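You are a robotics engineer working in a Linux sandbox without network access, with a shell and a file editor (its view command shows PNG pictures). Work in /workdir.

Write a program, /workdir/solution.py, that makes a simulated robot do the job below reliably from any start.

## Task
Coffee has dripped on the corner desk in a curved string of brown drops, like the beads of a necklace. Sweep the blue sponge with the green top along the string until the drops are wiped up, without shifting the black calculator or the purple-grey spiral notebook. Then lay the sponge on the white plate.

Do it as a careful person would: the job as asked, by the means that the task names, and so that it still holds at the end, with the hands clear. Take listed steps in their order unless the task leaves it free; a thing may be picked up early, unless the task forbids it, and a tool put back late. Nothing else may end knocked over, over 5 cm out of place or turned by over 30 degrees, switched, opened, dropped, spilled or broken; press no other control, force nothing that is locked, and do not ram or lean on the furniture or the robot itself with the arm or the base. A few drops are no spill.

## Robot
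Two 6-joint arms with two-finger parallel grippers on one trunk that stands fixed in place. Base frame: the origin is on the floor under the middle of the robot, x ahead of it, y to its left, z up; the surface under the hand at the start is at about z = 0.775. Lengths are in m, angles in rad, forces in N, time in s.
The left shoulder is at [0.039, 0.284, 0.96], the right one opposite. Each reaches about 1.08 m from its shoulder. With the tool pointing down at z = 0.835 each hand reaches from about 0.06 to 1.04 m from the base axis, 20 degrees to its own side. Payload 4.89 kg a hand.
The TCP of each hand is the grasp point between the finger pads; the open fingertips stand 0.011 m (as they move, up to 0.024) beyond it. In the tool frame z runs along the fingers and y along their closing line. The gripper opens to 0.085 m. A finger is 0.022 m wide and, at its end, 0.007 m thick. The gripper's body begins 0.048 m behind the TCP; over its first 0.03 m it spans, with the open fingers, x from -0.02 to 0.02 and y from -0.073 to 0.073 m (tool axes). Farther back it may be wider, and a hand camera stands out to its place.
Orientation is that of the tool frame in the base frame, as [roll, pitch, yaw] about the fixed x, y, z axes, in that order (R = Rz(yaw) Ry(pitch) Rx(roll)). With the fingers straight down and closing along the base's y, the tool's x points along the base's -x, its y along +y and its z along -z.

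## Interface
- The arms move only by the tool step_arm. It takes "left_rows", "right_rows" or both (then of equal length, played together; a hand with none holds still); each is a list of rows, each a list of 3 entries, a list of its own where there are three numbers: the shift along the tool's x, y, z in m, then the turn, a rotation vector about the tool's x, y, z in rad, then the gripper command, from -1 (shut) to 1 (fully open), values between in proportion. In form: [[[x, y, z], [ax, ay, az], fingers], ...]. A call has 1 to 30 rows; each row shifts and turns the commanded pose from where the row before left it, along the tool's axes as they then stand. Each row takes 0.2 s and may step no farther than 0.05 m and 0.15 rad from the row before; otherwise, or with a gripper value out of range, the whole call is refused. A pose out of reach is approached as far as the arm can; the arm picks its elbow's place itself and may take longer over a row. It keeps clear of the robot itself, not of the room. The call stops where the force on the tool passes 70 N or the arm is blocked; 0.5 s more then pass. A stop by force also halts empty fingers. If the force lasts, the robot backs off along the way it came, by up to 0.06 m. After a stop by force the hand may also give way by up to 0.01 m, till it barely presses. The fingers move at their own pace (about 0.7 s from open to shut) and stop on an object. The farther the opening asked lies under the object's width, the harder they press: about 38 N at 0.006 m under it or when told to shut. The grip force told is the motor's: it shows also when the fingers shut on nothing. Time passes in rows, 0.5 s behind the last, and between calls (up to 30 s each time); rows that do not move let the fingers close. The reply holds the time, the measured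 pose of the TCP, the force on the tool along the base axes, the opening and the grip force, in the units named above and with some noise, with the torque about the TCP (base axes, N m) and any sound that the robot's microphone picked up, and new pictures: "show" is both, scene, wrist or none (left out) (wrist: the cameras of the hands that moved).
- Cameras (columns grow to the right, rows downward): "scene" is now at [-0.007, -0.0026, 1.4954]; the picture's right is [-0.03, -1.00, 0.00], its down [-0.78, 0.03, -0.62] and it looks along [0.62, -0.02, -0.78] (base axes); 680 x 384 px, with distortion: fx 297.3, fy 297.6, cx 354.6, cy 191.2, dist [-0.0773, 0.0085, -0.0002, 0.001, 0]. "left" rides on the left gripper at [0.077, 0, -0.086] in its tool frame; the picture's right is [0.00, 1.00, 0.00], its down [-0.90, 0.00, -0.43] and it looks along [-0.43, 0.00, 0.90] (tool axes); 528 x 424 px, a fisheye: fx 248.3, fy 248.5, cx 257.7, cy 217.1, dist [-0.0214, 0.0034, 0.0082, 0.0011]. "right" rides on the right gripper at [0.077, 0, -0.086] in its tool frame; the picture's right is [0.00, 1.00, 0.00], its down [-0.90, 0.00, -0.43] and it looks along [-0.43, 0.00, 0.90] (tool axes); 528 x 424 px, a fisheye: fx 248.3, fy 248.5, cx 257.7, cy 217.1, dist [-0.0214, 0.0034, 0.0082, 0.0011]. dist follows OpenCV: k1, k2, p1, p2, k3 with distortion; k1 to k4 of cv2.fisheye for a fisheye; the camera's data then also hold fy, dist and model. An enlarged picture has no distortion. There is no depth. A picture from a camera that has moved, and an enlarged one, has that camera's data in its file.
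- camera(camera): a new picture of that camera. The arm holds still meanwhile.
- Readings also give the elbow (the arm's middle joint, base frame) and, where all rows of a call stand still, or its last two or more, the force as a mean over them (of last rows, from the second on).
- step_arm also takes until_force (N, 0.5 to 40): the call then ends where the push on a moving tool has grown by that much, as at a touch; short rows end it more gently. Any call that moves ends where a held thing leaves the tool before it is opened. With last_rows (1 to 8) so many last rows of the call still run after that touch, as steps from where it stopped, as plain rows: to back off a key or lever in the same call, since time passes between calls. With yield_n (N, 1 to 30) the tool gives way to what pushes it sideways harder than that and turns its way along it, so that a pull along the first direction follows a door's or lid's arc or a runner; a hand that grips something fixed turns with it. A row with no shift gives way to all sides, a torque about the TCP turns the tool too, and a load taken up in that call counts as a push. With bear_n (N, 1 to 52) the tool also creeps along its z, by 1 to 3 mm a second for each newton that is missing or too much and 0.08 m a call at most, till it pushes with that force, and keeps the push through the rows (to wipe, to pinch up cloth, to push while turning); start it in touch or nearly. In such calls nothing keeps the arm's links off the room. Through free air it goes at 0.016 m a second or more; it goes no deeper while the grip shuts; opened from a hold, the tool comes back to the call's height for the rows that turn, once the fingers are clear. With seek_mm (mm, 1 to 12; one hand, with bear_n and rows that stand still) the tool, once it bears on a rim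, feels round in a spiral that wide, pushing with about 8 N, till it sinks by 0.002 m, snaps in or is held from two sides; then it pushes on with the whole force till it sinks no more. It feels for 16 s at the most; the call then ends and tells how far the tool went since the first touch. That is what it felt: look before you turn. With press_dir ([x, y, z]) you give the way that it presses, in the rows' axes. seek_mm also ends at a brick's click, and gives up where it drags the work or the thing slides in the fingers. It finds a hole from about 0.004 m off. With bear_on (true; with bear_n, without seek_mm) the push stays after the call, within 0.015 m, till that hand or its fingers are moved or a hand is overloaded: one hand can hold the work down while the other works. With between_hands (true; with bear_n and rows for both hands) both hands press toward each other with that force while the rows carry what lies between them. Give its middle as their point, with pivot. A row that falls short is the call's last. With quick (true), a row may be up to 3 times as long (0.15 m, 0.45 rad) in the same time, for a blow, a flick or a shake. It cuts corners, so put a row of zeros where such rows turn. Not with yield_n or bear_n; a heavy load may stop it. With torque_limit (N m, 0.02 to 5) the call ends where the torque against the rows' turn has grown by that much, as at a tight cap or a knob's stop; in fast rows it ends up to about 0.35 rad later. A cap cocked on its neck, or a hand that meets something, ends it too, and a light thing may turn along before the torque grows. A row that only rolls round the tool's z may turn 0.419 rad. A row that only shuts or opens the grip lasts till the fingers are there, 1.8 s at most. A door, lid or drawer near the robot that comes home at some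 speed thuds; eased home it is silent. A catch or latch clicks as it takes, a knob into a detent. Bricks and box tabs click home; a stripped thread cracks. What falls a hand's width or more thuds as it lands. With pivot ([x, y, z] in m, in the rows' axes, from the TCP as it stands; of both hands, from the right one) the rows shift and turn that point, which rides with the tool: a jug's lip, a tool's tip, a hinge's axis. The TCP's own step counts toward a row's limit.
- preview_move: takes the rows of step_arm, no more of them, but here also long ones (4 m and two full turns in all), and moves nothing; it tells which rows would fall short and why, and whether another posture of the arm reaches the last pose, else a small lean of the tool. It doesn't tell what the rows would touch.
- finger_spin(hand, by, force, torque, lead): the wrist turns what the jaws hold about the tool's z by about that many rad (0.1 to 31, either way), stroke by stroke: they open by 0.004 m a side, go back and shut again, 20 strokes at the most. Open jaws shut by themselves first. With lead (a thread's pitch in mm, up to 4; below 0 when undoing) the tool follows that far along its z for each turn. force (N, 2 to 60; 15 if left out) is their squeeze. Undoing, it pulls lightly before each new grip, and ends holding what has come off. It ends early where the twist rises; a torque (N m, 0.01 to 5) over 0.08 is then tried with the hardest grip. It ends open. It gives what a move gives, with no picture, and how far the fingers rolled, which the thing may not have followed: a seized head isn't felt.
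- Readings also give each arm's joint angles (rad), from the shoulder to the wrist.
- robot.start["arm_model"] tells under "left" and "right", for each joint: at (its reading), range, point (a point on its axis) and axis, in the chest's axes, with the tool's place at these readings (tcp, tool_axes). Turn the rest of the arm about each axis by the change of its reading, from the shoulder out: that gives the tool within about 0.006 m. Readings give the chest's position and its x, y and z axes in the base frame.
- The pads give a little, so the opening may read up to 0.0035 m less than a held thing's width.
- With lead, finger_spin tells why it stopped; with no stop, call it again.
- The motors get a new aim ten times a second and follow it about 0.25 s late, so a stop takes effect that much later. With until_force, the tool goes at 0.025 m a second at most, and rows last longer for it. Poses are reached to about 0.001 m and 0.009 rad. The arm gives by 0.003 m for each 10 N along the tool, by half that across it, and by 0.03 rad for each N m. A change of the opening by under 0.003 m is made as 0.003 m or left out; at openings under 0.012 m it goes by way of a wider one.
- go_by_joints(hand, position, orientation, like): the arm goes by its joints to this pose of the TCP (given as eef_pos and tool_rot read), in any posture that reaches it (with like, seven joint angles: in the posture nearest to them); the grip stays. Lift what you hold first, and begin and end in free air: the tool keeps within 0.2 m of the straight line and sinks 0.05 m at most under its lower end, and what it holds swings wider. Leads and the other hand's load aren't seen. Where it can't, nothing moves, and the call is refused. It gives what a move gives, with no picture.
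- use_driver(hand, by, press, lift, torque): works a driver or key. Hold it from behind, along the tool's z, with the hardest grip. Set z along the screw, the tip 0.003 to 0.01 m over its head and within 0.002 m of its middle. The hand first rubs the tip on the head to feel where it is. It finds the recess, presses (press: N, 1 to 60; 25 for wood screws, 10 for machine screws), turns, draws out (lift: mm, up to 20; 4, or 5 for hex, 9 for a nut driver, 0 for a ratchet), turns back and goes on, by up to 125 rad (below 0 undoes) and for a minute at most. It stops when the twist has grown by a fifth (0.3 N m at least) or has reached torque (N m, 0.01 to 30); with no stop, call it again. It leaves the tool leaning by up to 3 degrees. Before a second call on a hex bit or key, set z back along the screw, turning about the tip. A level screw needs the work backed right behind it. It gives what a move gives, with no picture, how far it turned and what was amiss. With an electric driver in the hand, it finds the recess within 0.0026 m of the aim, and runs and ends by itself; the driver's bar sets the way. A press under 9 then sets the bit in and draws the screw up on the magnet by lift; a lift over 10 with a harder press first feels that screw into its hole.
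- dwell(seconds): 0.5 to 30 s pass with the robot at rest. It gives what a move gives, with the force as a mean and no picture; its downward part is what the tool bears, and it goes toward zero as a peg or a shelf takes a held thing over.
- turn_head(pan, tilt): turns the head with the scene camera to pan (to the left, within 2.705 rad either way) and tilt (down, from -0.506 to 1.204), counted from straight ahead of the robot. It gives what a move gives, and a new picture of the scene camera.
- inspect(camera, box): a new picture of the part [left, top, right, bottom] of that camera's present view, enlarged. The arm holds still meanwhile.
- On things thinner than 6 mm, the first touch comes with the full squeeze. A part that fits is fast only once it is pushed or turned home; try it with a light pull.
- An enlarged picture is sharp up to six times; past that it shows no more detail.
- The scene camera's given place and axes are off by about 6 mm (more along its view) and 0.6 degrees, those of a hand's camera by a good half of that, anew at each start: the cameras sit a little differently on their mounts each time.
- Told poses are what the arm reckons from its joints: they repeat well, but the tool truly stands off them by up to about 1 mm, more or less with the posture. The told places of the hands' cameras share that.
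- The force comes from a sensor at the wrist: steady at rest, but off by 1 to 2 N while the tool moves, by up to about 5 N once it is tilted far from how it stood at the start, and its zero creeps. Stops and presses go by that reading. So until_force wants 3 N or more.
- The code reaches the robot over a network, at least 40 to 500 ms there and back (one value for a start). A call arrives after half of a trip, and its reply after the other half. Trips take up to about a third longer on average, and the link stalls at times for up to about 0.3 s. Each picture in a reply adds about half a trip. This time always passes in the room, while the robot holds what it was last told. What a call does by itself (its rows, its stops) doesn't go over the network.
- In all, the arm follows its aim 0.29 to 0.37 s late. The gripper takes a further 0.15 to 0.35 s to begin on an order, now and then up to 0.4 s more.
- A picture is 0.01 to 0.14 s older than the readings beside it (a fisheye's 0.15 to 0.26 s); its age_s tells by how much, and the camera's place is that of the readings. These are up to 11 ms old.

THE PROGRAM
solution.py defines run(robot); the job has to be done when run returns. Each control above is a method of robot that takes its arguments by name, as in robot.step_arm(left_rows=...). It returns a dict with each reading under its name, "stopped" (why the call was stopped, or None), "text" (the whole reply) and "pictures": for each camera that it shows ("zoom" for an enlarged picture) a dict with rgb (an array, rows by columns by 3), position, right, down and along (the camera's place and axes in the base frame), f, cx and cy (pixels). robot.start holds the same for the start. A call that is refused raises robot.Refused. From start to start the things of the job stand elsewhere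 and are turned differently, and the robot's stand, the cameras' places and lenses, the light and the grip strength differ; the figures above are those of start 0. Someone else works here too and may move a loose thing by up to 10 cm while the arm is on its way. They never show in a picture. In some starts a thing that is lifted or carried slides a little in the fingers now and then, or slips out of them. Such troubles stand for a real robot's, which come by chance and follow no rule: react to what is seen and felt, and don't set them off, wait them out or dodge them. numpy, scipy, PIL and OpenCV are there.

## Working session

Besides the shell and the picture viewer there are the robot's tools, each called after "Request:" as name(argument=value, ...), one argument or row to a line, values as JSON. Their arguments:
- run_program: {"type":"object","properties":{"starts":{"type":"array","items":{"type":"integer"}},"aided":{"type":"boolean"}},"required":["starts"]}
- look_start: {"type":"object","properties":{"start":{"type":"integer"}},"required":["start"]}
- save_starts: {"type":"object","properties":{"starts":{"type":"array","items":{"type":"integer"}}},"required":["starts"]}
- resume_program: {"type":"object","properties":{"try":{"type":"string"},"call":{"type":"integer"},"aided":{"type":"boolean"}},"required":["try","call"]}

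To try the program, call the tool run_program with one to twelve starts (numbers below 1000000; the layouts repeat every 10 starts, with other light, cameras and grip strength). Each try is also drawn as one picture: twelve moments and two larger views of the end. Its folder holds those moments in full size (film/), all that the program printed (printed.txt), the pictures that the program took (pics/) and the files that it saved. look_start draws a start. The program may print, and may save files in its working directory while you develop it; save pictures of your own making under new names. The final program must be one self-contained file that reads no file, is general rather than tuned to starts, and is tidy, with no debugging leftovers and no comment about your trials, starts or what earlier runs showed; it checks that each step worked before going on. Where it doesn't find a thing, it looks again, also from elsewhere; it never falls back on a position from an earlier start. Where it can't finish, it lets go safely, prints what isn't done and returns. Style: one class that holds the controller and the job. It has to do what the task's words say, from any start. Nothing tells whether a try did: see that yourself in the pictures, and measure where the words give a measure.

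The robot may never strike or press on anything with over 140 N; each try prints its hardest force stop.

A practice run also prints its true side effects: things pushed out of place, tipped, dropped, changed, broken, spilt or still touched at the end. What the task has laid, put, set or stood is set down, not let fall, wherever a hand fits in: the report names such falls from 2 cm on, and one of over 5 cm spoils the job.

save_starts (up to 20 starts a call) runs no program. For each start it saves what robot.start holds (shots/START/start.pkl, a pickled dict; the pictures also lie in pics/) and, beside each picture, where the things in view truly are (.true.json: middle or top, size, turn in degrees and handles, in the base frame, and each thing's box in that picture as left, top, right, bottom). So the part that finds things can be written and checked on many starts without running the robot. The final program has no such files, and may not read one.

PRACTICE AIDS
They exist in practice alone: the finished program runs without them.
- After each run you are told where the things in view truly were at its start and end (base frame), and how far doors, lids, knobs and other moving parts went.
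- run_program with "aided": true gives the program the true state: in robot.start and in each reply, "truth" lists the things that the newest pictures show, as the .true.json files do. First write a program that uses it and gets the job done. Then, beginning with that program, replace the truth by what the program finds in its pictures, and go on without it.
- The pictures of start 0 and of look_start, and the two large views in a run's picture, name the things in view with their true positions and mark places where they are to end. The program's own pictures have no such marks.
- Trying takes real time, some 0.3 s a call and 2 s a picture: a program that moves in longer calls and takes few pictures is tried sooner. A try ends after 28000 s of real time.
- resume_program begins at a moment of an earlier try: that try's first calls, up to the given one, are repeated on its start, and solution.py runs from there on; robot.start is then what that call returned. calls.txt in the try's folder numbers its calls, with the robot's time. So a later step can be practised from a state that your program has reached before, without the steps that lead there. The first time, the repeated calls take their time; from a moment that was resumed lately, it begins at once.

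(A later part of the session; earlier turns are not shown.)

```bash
                drops |= blob
        return max((group & drops for group in self.blobs(self.grow(drops, 0.035), 0)), key=np.sum, default=drops)

    def update_dirt(self, picture, faintest):
        """Mark what is browner than the desk around it, wherever the picture shows the string."""
        view = self.top_view(picture)
        zone = self.grow(self.stain, 0.006)
        seen = np.isfinite(view[..., 0]) & (self.room > 0.004) & ~self.grow(self.green(view) | self.blue(view), 0.006)
        if self.plate:
            rim = self.recast(picture, self.cells, height=DESK + PLATE_RIM)
            seen &= np.linalg.norm(rim - self.plate[0], axis=-1) > self.plate[1] + 0.003
        tint = np.log((view[..., 0] + 5) / (view[..., 2] + 5))
        brown = self.brown(view) & seen
        excess = self.average(tint, seen, 0.002) - self.average(tint, seen & ~zone & ~self.grow(brown, 0.005), 0.012)
        found = (seen & zone & (excess > faintest)) | (brown & self.grow(self.stain, 0.025))
        found = sum(self.blobs(found, 2e-5), np.zeros_like(found))
        self.stain |= found & brown
        self.dirt = found | (self.dirt & ~seen & (self.rounds == 0))

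    def locate_plate(self):
        """Find the plate anew: near its last place, anywhere on the desk, then from the hand."""
        near = self.plate[0] if self.plate else self.middle
        for look in (lambda: self.zoom(near, 0.22), lambda: self.zoom(self.middle, 0.5), lambda: self.shoot(self.hand)):
            plate = self.find_plate(look())
            if plate:
                self.plate = plate
                return
        raise Retry("the plate is not in sight")

    def find_plate(self, picture):
        """Middle and radius of the best white disc, of which a third of the rim must show; or None."""
        view = self.top_view(picture, DESK + PLATE_RIM)
        view = view / self.desk_colour(view)
        white = (view[..., 1] > 0.6) & (np.abs(view[..., 2] / view[..., 1] - 1.27) < 0.2) & (view[..., 0] < 1.1 * view[..., 1])
        level = ndimage.gaussian_filter(np.log(view[..., 2] + 0.05), 1.0)
        slope = np.nan_to_num(np.stack(np.gradient(level), -1))
        steep = np.linalg.norm(slope, axis=-1)
        edge = (steep > 0.025) & (steep >= 0.85 * ndimage.maximum_filter(steep, 3))
        points, inward = self.cells[edge], slope[edge] / steep[edge][:, None]
        keep = self.sample(white.astype(float), points + 0.006 * inward) > 0.5
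        points, inward = points[keep], inward[keep]
        circles = []
        for radius in np.arange(0.075, 0.13, 0.005):
            index = (points + radius * inward - self.origin) / CELL
            votes = ndimage.gaussian_filter(np.histogram2d(*index.T, bins=GRID // 2, range=[(0, GRID)] * 2)[0], 1.5)
            peak = np.unravel_index(votes.argmax(), votes.shape)
            circles.append((votes.max(), *(self.origin + CELL * (2 * np.array(peak) + 1)), radius))
        circle = np.array(max(circles)[1:])
        for band in (0.008, 0.004, 0.0025):
            spokes = circle[:2] - points
            lengths = np.linalg.norm(spokes, axis=1)
            on = (np.abs(lengths - circle[2]) < band) & ((spokes * inward).sum(1) > 0.95 * lengths)
            if len(np.unique(np.floor(np.arctan2(*spokes[on].T) * 36 / np.pi))) < 24:
                return None
            circle = optimize.least_squares(lambda c: np.linalg.norm(points[on] - c[:2], axis=1) - c[2], circle).x
        return circle[:2], circle[2]

    def map_things(self, picture):
        """Note what is too dark or too purple to be desk, where the picture shows it."""
        view = self.top_view(picture)
        desk = self.desk_colour(view)
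        shade, cover = view / desk, self.top_view(picture, DESK + NOTEBOOK_HEIGHT) / desk
        dark = (shade[..., 1] < 0.4) & ~self.grow(self.brown(view), 0.003)
        purple = [(c[..., 2] > 1.2 * c[..., 1]) & (c[..., 0] > 1.04 * c[..., 1]) & (c[..., 1] < 0.85) for c in (shade, cover)]
        things = dark | ndimage.binary_opening(purple[0] | purple[1], iterations=2)
        sponge = self.grow(ndimage.binary_opening(self.green(view) | self.blue(view), iterations=3), 0.008)
        things &= ~sponge & ~self.grow(self.stain & self.brown(view), 0.003)
        things = sum(self.blobs(things, 2e-4), np.zeros_like(things))
        seen = np.isfinite(shade[..., 0] + cover[..., 0])
        self.blocked = np.where(seen, things, self.blocked)
        self.room = self.distance(self.blocked)

    def desk_colour(self, view):
        around = np.linalg.norm(self.cells - self.middle, axis=-1) < 0.25
        beige = (view[..., 2] > 0.55 * view[..., 1]) & (view[..., 2] < 0.9 * view[..., 1]) & (view[..., 0] > 0.9 * view[..., 1])
        samples = view[around & beige]
        return np.median(samples, axis=0) if len(samples) else np.array([190.0, 180.0, 140.0])

    @staticmethod
    def brown(view):
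        return (view[..., 2] < 0.5 * view[..., 0]) & (view[..., 1] < 0.8 * view[..., 0]) & (view[..., 0] > 30)

    @staticmethod
    def green(view):
        return (view[..., 1] > 1.2 * view[..., 0] + 2) & (view[..., 1] > 1.1 * view[..., 2] + 2)

    @staticmethod
    def blue(view):
        return (view[..., 2] > 1.22 * view[..., 0] + 3) & (view[..., 2] > 1.1 * view[..., 1] + 2)

    @staticmethod
    def same_pose(one, other, shift, turn):
        return np.linalg.norm(one[0] - other[0]) < shift and abs(np.sin(one[1] - other[1])) < turn

    # ---------------------------------------------------------------- cameras

    def shoot(self, camera):
        return self.develop(self.robot.camera(camera=camera)["pictures"][camera], camera)

    def zoom(self, middle, half):
        """An enlarged scene picture of a square of the desk."""
        square = [(*(middle + half * np.array(corner)), DESK) for corner in itertools.product((-1, 1), repeat=2)]
        pixels = np.clip(self.project(self.overview, np.array(square)), 0, self.overview["rgb"].shape[1::-1])
        box = [int(edge) for edge in (*pixels.min(0), *pixels.max(0))]
        return self.develop(self.robot.inspect(camera="scene", box=box)["pictures"]["zoom"], "scene")

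    def develop(self, picture, camera):
        """Smooth a picture a little and blank out the working arm where the scene camera sees it."""
        picture = dict(picture, camera=camera)
        picture["rgb"] = cv2.GaussianBlur(picture["rgb"].astype(np.float32), (0, 0), 0.7) + 0.5
        if camera == "scene":
            picture["rgb"][self.arm_mask(picture, *self.pose()) > 0] = np.nan
        return picture

    def arm_mask(self, picture, place, axes):
        """The pixels that the working arm, its hand and a held sponge may cover at this pose."""
        arm = self.links(place, axes)
        x, y, z = axes.T
        knuckles, lens = place - 0.07 * z, place + axes @ HAND_CAMERA
        rods = [(arm["shoulder"], arm["upper_end"], 0.07), (arm["upper_end"], arm["elbow"], 0.08),
                (arm["elbow"], arm["fore_end"], 0.058), (arm["fore_end"], arm["knee"], 0.075),
                (arm["knee"], arm["wrist"], 0.072), (arm["wrist"], knuckles, 0.052), (knuckles, place, 0.04),
                (knuckles - 0.045 * y, knuckles + 0.045 * y, 0.038), (lens, lens - 0.06 * (x + z), 0.026)]
        if self.held is not None:
            middle = place + np.append(self.turned(self.held[:2], np.arctan2(-y[0], y[1])), 0.016 - self.hang)
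            ahead = np.cross(y, UP)
            rods.append((middle - 0.025 * ahead, middle + 0.025 * ahead, 0.044))
        mask = np.zeros(picture["rgb"].shape[:2], np.uint8)
        eye, view_axes = self.eye(picture)
        for start, end, radius in rods:
            balls = np.linspace(start, end, 16)
            for ball, pixel in zip(balls, self.project(picture, balls)):
                depth = (ball - eye) @ view_axes[:, 2]
                if depth > 0.2:
                    cv2.circle(mask, (int(pixel[0]), int(pixel[1])), int(picture["f"] * radius / depth), 1, -1)
        return mask

    def eye(self, picture, mount=None):
        """Place and axes of the camera, corrected for how it sits on its mount."""
        mount = self.mount[picture["camera"]] if mount is None else mount
        axes = np.column_stack([picture[name] for name in ("right", "down", "along")])
        return picture["position"] + axes @ mount[:3], axes @ Rotation.from_rotvec(mount[3:]).as_matrix()

    def project(self, picture, points):
        place, axes = self.eye(picture)
        x, y, z = np.moveaxis((points - place) @ axes, -1, 0)
        k = picture.get("dist")
        if picture.get("model") == "fisheye":
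            radius = np.hypot(x, y) + 1e-9
            angle = np.arctan2(radius, z)
            scale = angle * np.polyval([k[3], k[2], k[1], k[0], 1], angle ** 2) / radius
            x, y = x * scale, y * scale
        else:
            x, y = x / np.maximum(z, 1e-3), y / np.maximum(z, 1e-3)
            if k is not None:
                r2 = np.minimum(x * x + y * y, 3.0)
                scale = np.polyval([k[4], k[1], k[0], 1], r2)
                x, y = (x * scale + 2 * k[2] * x * y + k[3] * (r2 + 2 * x * x),
                        y * scale + 2 * k[3] * x * y + k[2] * (r2 + 2 * y * y))
        return np.stack([picture["cx"] + picture["f"] * x, picture["cy"] + picture.get("fy", picture["f"]) * y], -1)

    def top_view(self, picture, height=DESK):
        """The picture redrawn on the grid at this height; NaN where it shows nothing."""
        pixels = self.project(picture, np.insert(self.cells, 2, height, axis=-1)).astype(np.float32)
        return cv2.remap(picture["rgb"], pixels, None, cv2.INTER_LINEAR, borderValue=(np.nan,) * 3)

    def recast(self, picture, points, mount=None, new_mount=None, height=DESK):
        """Where the rays through these desk points end with another mount error or at another height."""
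        (place, axes), (new_place, new_axes) = self.eye(picture, mount), self.eye(picture, new_mount)
        rays = (np.insert(points, 2, DESK, axis=-1) - place) @ axes @ new_axes.T
        return new_place[:2] + rays[..., :2] * (height - new_place[2]) / rays[..., 2:]

    def calibrate_hand(self, pictures):
        """Fit the hand camera's mount error so that all its views put the drops in the same place."""
        spread = np.repeat([0.004, 0.007], 3)
        masks = [self.find_drops(self.top_view(picture)) for picture in pictures]
        views = [(p, self.outline(m)[::2], self.distance(m)) for p, m in zip(pictures, masks) if m.any()]

        def misfit(guess):
            misses = []
            for (one, edge, _), (other, _, field) in itertools.permutations(views, 2):
                true_edge = self.recast(one, edge, new_mount=guess * spread)
                misses.append(0.2 * self.miss(field, self.recast(other, true_edge, mount=guess * spread)))
            return np.concatenate([*misses, guess])

        self.mount[self.hand] = optimize.least_squares(misfit, np.zeros(6)).x * spread

    def calibrate_scene(self, picture):
        """Fit the scene camera's mount error so that it puts the drops where the hand camera does."""
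        spread = np.repeat([0.007, 0.012], 3)
        drops = self.find_drops(self.top_view(picture))
        if not drops.any():
            raise Unfinished("the scene camera lost sight of the drops")
        edge, field = self.outline(drops), self.distance(self.stain)
        goal = edge.mean(0) + self.cells[self.stain].mean(0) - self.cells[drops].mean(0)

        def rough(guess):
            return np.r_[1000 * (self.recast(picture, edge, new_mount=guess * spread).mean(0) - goal), guess]

        def fine(guess):
            return np.r_[0.3 * self.miss(field, self.recast(picture, edge, new_mount=guess * spread)), guess]

        self.mount["scene"] = optimize.least_squares(fine, optimize.least_squares(rough, np.zeros(6)).x).x * spread

    def miss(self, field, edge):
        """How far outline cells lie off the outline of a distance field, in mm, with outliers damped."""
        return np.arcsinh(1000 * (self.sample(field, edge) + CELL / 2))

    # ---------------------------------------------------------------- the grid

    def centre_grid(self, middle):
        self.origin = np.asarray(middle) - CELL * GRID / 2
        self.cells = self.origin + CELL * np.moveaxis(np.indices((GRID, GRID)), 0, -1)

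    def sample(self, layer, points):
        return ndimage.map_coordinates(layer, np.moveaxis((points - self.origin) / CELL, -1, 0), order=1, mode="nearest")

    def outline(self, mask):
        contours, _ = cv2.findContours(mask.astype(np.uint8), cv2.RETR_EXTERNAL, cv2.CHAIN_APPROX_NONE)
        return self.origin + CELL * np.vstack(contours)[:, 0, ::-1]

    @staticmethod
    def distance(mask):
        """Distance from the mask's edge, negative inside."""
        outside, inside = (np.minimum(cv2.distanceTransform(m.astype(np.uint8), cv2.DIST_L2, 0), GRID)
                           for m in (~mask, mask))
        return CELL * np.where(mask, 0.5 - inside, outside - 0.5).astype(float)

    @staticmethod
    def grow(mask, by):
        return cv2.distanceTransform((~mask).astype(np.uint8), cv2.DIST_L2, 5) <= by / CELL

    @staticmethod
    def blobs(mask, least_area):
        """The connected parts of a mask, largest first."""
        _, labels, stats, _ = cv2.connectedComponentsWithStats(mask.astype(np.uint8))
        areas = stats[:, cv2.CC_STAT_AREA] * CELL ** 2
        return [labels == n for n in 1 + np.argsort(-areas[1:]) if areas[n] >= least_area]

    @staticmethod
    def average(layer, where, width):
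        """Local mean of a layer, taken over the given cells alone."""
        total, weight = (cv2.GaussianBlur(part.astype(float), (0, 0), width / CELL)
                         for part in (np.where(where, layer, 0), where))
        return np.where(weight > 1e-4, total / np.maximum(weight, 1e-4), np.nan)

    # ---------------------------------------------------------------- the arms

    def side(self, hand=None):
        return 1 if (hand or self.hand) == "left" else -1

    def pose(self, hand=None):
        hand = hand or self.hand
        return np.array(self.now[hand + "_eef_pos"]), Rotation.from_euler("xyz", self.now[hand + "_tool_rot"]).as_matrix()

    @staticmethod
    def frame(yaw, lean=0.0, cant=0.0):
        """Tool axes: fingers down, leaning towards the heading yaw and canted to its left."""
        return Rotation.from_euler("yxz", [np.pi - lean, cant, yaw]).as_matrix()

    @staticmethod
    def turned(points, angle):
        cos, sin = np.cos(angle), np.sin(angle)
        return np.asarray(points) @ [[cos, sin], [-sin, cos]]

    def hand_pose(self, spot, z, yaw):
        """A pose with the tilt that the sponge was gripped at."""
        return np.insert(spot, 2, z, axis=-1), self.frame(yaw, *self.tilt)

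    def heading(self, spot):
        """Direction from the arm's base to a spot."""
        x, y = spot - self.robot.start["arm_model"][self.hand]["point"][0][:2]
        return np.arctan2(y, x)

    def links(self, place, axes):
        """Where the working arm's joints are for tool poses, and the length it has to spare."""
        model = self.robot.start["arm_model"][self.hand]
        point, axis = np.array(model["point"]), np.array(model["axis"])
        upper, fore, link = (np.linalg.norm(np.cross(point[end] - point[start], axis[end]))
                             for start, end in ((1, 3), (3, 4), (5, 6)))
        tool = abs((model["tcp"] - point[5]) @ axis[6])
        offset = (model["tcp"] - point[0]) @ axis[1]
        base = point[0] + self.now["chest position"]
        wrist = place - tool * axes[:, 2]
        x, y, _ = np.moveaxis(wrist - base, -1, 0)
        swing = np.arctan2(y, x) - np.arcsin(np.clip(offset / np.hypot(x, y), -1, 1))
        normal = np.stack([-np.sin(swing), np.cos(swing), np.zeros_like(swing)], -1)
        ahead = np.cross(axes[:, 2], normal)
        knee = wrist - link * ahead / np.linalg.norm(ahead, axis=-1, keepdims=True)
        span = knee - base - offset * normal
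        length = np.linalg.norm(span, axis=-1, keepdims=True)
        along = np.minimum((length ** 2 + upper ** 2 - fore ** 2) / (2 * length), upper)
        elbow = base + (along * span + np.sqrt(upper ** 2 - along ** 2) * np.cross(span, normal)) / length
        return {"spare": upper + fore - length[..., 0], "shoulder": base + offset * normal, "elbow": elbow,
                "upper_end": elbow + offset * normal, "fore_end": base + span, "knee": knee, "wrist": wrist}

    def reach(self, place, axes):
        """Positive where the arm gets to the pose with its elbow bent and its forearm high enough."""
        arm = self.links(place, axes)
        return np.minimum(arm["spare"] - 0.012, (arm["elbow"] + arm["fore_end"])[..., 2] / 2 - FOREARM_HEIGHT)

    def move(self, *poses, hand=None, step=0.04, **options):
        """Go through the poses in straight lines; False if the arm was stopped."""
        hand = hand or self.hand
        place, axes = self.pose(hand)
        rows = []
        for goal, goal_axes in poses:
            turn = Rotation.from_matrix(axes.T @ goal_axes).as_rotvec()
            count = int(max(np.linalg.norm(goal - place) / step, np.linalg.norm(turn) / 0.12)) + 1
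            for _ in range(count):
                rows.append([(axes.T @ (goal - place) / count).tolist(), (turn / count).tolist(),
                             2 * self.opening[hand] / FULL_OPENING - 1])
                axes = axes @ Rotation.from_rotvec(turn / count).as_matrix()
            place = goal
        for first in range(0, len(rows), 30):
            self.now = self.robot.step_arm(**{hand + "_rows": rows[first:first + 30]}, **options)
            if self.now["stopped"]:
                return False
        return True

    def fly(self, *poses, hand=None):
        """A move through free air, which has to get there."""
        if not self.move(*poses, hand=hand):
            raise Unfinished(f"the arm was stopped in free air ({self.now['stopped']})")

    def rest(self, rows, **options):
        self.move(*[self.pose()] * rows, **options)

    def set_fingers(self, opening):
        self.opening[self.hand] = opening
        self.rest(5)

    def park(self, hand):
        """Raise a hand and draw it back beside the trunk, out of the scene camera's view."""
        place, axes = self.pose(hand)
        goal = np.array([0.4, 0.45 * self.side(hand), 1.12])
        risen = np.append(place[:2] + 0.1 * (goal - place)[:2], max(place[2], 1.07))
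        self.fly((risen, axes), (goal, self.frame(0.0)), hand=hand)


def run(robot):
    WipeJob(robot).run()
E
cd dev; cat > t8.py <<'E'
from lib import *
from job import *
import types,time,sys
def load(s):
    D=pickle.load(open(f'../runs/004_start{s}/data.pkl','rb'))
    j=WipeJob(types.SimpleNamespace(start=start(s%10)))
    def dev(k):
        j.now=D[k]['now'];return j.develop(D[k],D[k]['camera'])
    j.overview=dev('scene');j.middle=j.cells[j.find_drops(j.top_view(j.overview))].mean(0);j.centre_grid(j.middle)
    close=dev('zoom0');views=[dev(f'v{i}') for i in range(3)]
    j.calibrate_hand(views);j.stain=sum(j.find_drops(j.top_view(v)).astype(int) for v in views)>=2
    j.calibrate_scene(close);j.stain|=j.find_drops(j.top_view(close));j.dirt=j.stain.copy()
    j.plate=j.find_plate(close);j.map_things(close)
    return j,D,dev
def tr(p,n):
    t=p['truth'];t=t['things'] if isinstance(t,dict) else t
    return ([x for x in t if x['name']==n] or [None])[0]
def draw(j,view,path=None,T=None):
    v=np.nan_to_num(view)[:,:,::-1].clip(0,255).astype(np.uint8).copy();v=cv2.resize(v,None,fx=2,fy=2)
    px=lambda P:np.round(((np.asarray(P)-j.origin)/CELL*2+0.5)[...,::-1]).astype(np.int32)
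    for m,c in((j.blocked,(0,0,255)),(j.dirt,(255,0,255))):
        cs,_=cv2.findContours(cv2.resize(m.astype(np.uint8),None,fx=2,fy=2,interpolation=0),cv2.RETR_LIST,cv2.CHAIN_APPROX_NONE);cv2.drawContours(v,cs,-1,c,1)
    if j.plate: cv2.circle(v,tuple(px(j.plate[0]).tolist()),int(j.plate[1]/CELL*2),(0,160,0),1)
    if T:
      for n in('calculator','spiral notebook'):
        t=T[n];K=np.array(t['centre'][:2])+j.turned(np.array([(1,1),(1,-1),(-1,-1),(-1,1)])*t['size'][:2]/2,np.radians(t['yaw']));cv2.polylines(v,[px(K)],True,(255,255,0),1)
    if path is not None:
        for x,y,a in list(path[::4])+[path[-1]]:
            K=np.array([x,y])+j.turned(j.held[:2]+j.turned(np.array([(1,1),(1,-1),(-1,-1),(-1,1)])*(0.045,0.03),j.held[2]),a);cv2.polylines(v,[px(K)],True,(255,80,0),1)
        cv2.polylines(v,[px(path[:,:2])],False,(0,0,0),1)
    return v[720-230:720+270,720-240:720+240][::-1,::-1].copy()
if __name__=='__main__':
  ims=[]
  for s in range(20,30):
    j,D,dev=load(s);T=truth(s%10);mm=lambda a:np.round(1000*np.asarray(a),1)
    pc=np.array(T['side plate']['centre'][:2]);sc=np.array(T['sponge']['centre'][:2])
    out=[]
    for k in('zoom0','v0','v1','v2','hover0'):
        f=j.find_sponge(dev(k));out.append(None if f is None else mm(f[0]-sc))
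    print(s,'sponge',*out)
    sp=j.find_sponge(dev('hover0'));j.plan_grasp(*sp,DESK);print('  grasp',round(j.yaw,2),j.tilt,end=' ')
    j.hang=0.037
    for k in('down','shut','lift','press'):
        p=dev(k);j.shoot=lambda c:p;pl,ax=j.pose();j.yaw=np.arctan2(-ax[0,1],ax[1,1])
        g=j.gauge(pl[2]-0.037 if k=='lift' else DESK);t=j.turned(np.array(tr(D[k],'sponge')['centre'][:2])-pl[:2],-j.yaw)
        print(k,None if g is None else (*mm(g[:2]-t).tolist(),round(float(g[2]),2)),end=' ')
    j.held=g;out=[]
    for k in('zoom0','zoom2','zoom3','zoom4','over','zoom5'):
        f=j.find_plate(dev(k));out.append(None if f is None else mm([*(f[0]-pc),f[1]]))
    print('\n  plate',*out)
    p=dev('zoom2');j.map_things(p);j.update_dirt(p,0.05)
    t=time.time();path=j.plan_sweep();g=np.array([j.gaps(q[:2],q[2]) for q in path]);print('  plan',len(path),round(time.time()-t,1),mm(g.min(0)),np.round(path[::7,2],2))
    ims.append(draw(j,j.top_view(p),path,T))
  cv2.imwrite('/tmp/a.png',np.vstack([np.hstack(ims[i:i+5]) for i in (0,5)]))
E
python3 t8.py
```

```text
20 sponge [-0.4 -1.1] [-0.4 -1.8] [-0.2 -2.1] [-0.1 -2.4] [-1.  -1.4]
  grasp 0.46 (0.3, 0) down (0.5, -0.1, -0.01) shut (-0.0, -0.4, -0.0) lift (-1.5, -0.5, -0.01) press (-0.0, 0.8, -0.01) 
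  plate [ 2.9  1.2 99.3] [ 3.   1.2 99.3] [ 2.9  1.3 99.3] [ 2.2  1.1 98.9] [ 2.4  0.4 99.4] [ 2.6  1.3 99.1]
  plan 27 1.1 [18.8 12. ] [-1.03 -0.99 -0.61 -0.61]
21 sponge [-0.1 -0.5] None [ 2.7 -1. ] [ 0.6 -0.9] [1.1 0.6]
  grasp -0.58 (0.3, 0) down (2.2, -0.6, -0.0) shut (0.6, 0.6, 0.0) lift (0.4, 0.4, 0.0) press (-0.1, -0.9, -0.01) 
  plate [  1.9  -1.9 100.2] [  2.   -1.9 100.2] [  1.9  -1.9 100.2] [  1.7  -1.7 100.1] [  2.2  -2.5 100.6] [  2.   -2.  100.2]
  plan 27 1.1 [37.2 45.2] [-1.02 -0.99 -0.46 -0.46]
22 sponge [-4.9 -2.6] None [-2.3 -2. ] [-3.5 -3.2] [-1.6  0.3]
  grasp 0.06 (0.3, 0) down (1.2, -0.2, -0.0) shut (0.1, 0.0, -0.01) lift (-2.1, -0.2, -0.0) press (-0.4, 0.2, -0.0) 
  plate [ 2.9  1.1 98.7] [ 2.9  1.2 98.7] [ 2.9  1.2 98.7] [ 3.5  1.5 99.2] [ 0.2  0.7 98. ] [ 3.   1.2 98.8]
  plan 27 1.1 [91.6 11.7] [-0.9  -0.87 -0.48 -0.48]
23 sponge [-3.8 -0.4] [-1.4 -2. ] None [-1.3 -2. ] [-0.4 -2.3]
  grasp 1.29 (0.3, 0) down (-0.5, 0.4, 0.02) shut (-0.4, 0.1, 0.01) lift (-1.8, 0.4, 0.02) press (-0.1, 0.6, -0.0) 
  plate [  2.6  -1.6 100.5] [  2.6  -1.7 100.5] [  2.6  -1.7 100.5] [  2.2  -1.4 100.3] [  1.4   0.5 100.2] [  2.5  -1.5 100.5]
  plan 27 1.1 [68.7 37.4] [-1.01 -0.83 -0.45 -0.45]
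24 sponge [-2.4 -0.8] [-1.2 -0.9] None [-1.  -0.5] [-1.3 -1.4]
  grasp 0.46 (0.3, 0) down (0.1, -1.1, 0.0) shut (-1.0, -0.4, -0.01) lift (-1.6, 0.1, -0.01) press (-0.5, -0.7, -0.01) 
  plate [ 0.8  0.  99.9] [ 0.9  0.  99.9] [ 0.8  0.  99.9] [-0.  -0.  99.3] [  0.2   0.7 100. ] [ 0.8  0.  99.9]
  plan 27 1.1 [18.9 -0.2] [-1.84 -1.   -0.2   0.75]
25 sponge [-3.8 -1.9] [-2.3 -2.2] [-1.5 -1.4] [-2.2 -2.5] [-1.8 -2.2]
  grasp 0.98 (0.3, -0.08) down (0.5, -1.2, 0.0) shut (-0.1, -0.3, -0.0) lift (-3.4, -0.7, -0.04) press (-0.0, -0.5, 0.0) 
  plate [ 1.1  1.2 99.3] [ 1.1  1.2 99.3] [ 1.1  1.3 99.3] [ 0.5  1.6 99. ] [-0.7  0.5 98.2] [ 1.1  1.2 99.3]
  plan 27 1.1 [12.7  8.5] [ 0.39  0.81  0.25 -0.45]
26 sponge [-0.5 -1.9] [ 0.3 -2.5] None None [-1. -2.]
  grasp 0.92 (0.3, 0) down (-0.5, -0.0, 0.01) shut (-1.3, -0.0, 0.0) lift (-1.9, -0.4, 0.01) press (-1.0, 0.0, -0.01) 
  plate [ 3.7  1.2 98.6] [ 3.8  1.2 98.6] [ 3.7  1.2 98.6] [ 4.   1.6 99. ] [-1.   0.4 97.2] [ 3.8  1.3 98.7]
  plan 27 1.1 [35.9 37.9] [-0.97 -0.83 -0.55 -0.55]
27 sponge [-1.6 -1. ] [-1.6 -2.7] [-1.  -1.9] [-1.7 -2.6] [-2.  -1.8]
  grasp 0.54 (0.3, 0) down (0.4, -0.2, -0.01) shut (-1.0, 0.5, 0.01) lift (-2.0, 0.0, 0.0) press (-1.1, 0.0, -0.0) 
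  plate [-0.4  0.5 99.5] [-0.4  0.5 99.5] [-0.4  0.5 99.5] [-1.2  0.7 99.1] [-0.4  0.4 99. ] [-0.5  0.5 99.5]
  plan 27 1.0 [96.1 53.6] [-1.01 -0.84 -0.45 -0.45]
28 sponge [-2.1 -0.4] [-0.8 -2.3] [-0.  -0.8] [-0.9 -2. ] [-0.6  2.6]
  grasp -1.11 (0.3, 0) down (-0.1, 0.3, 0.01) shut (-1.1, 0.5, 0.02) lift (-2.4, -0.1, 0.01) press (-0.9, 0.2, 0.01) 
  plate [ 1.3  2.6 99.2] [ 1.2  2.6 99.2] [ 1.4  2.6 99.2] [ 1.3  2.6 99.3] [ 0.8  0.5 99.8] [ 1.3  2.6 99.2]
  plan 27 1.1 [34.9 57.1] [-0.94 -0.91 -0.52 -0.52]
29 sponge [-1.9 -1.7] [-0.7 -3.1] [-1.  -2.3] [-0.5 -2.7] [-1.4 -1.3]
  grasp 0.84 (0.3, 0) down (-0.5, -1.1, -0.0) shut (-1.2, -0.0, -0.0) lift (-3.0, -0.3, -0.02) press (-2.2, 0.3, -0.02) 
  plate [ 2.3  3.9 98.2] [ 2.4  3.9 98.2] [ 2.3  3.9 98.2] [ 1.5  4.  97.8] [-1.4  0.6 97.2] [ 2.2  4.  98.2]
  plan 27 1.0 [20.7 67.2] [-0.99 -0.96 -0.43 -0.43]
```

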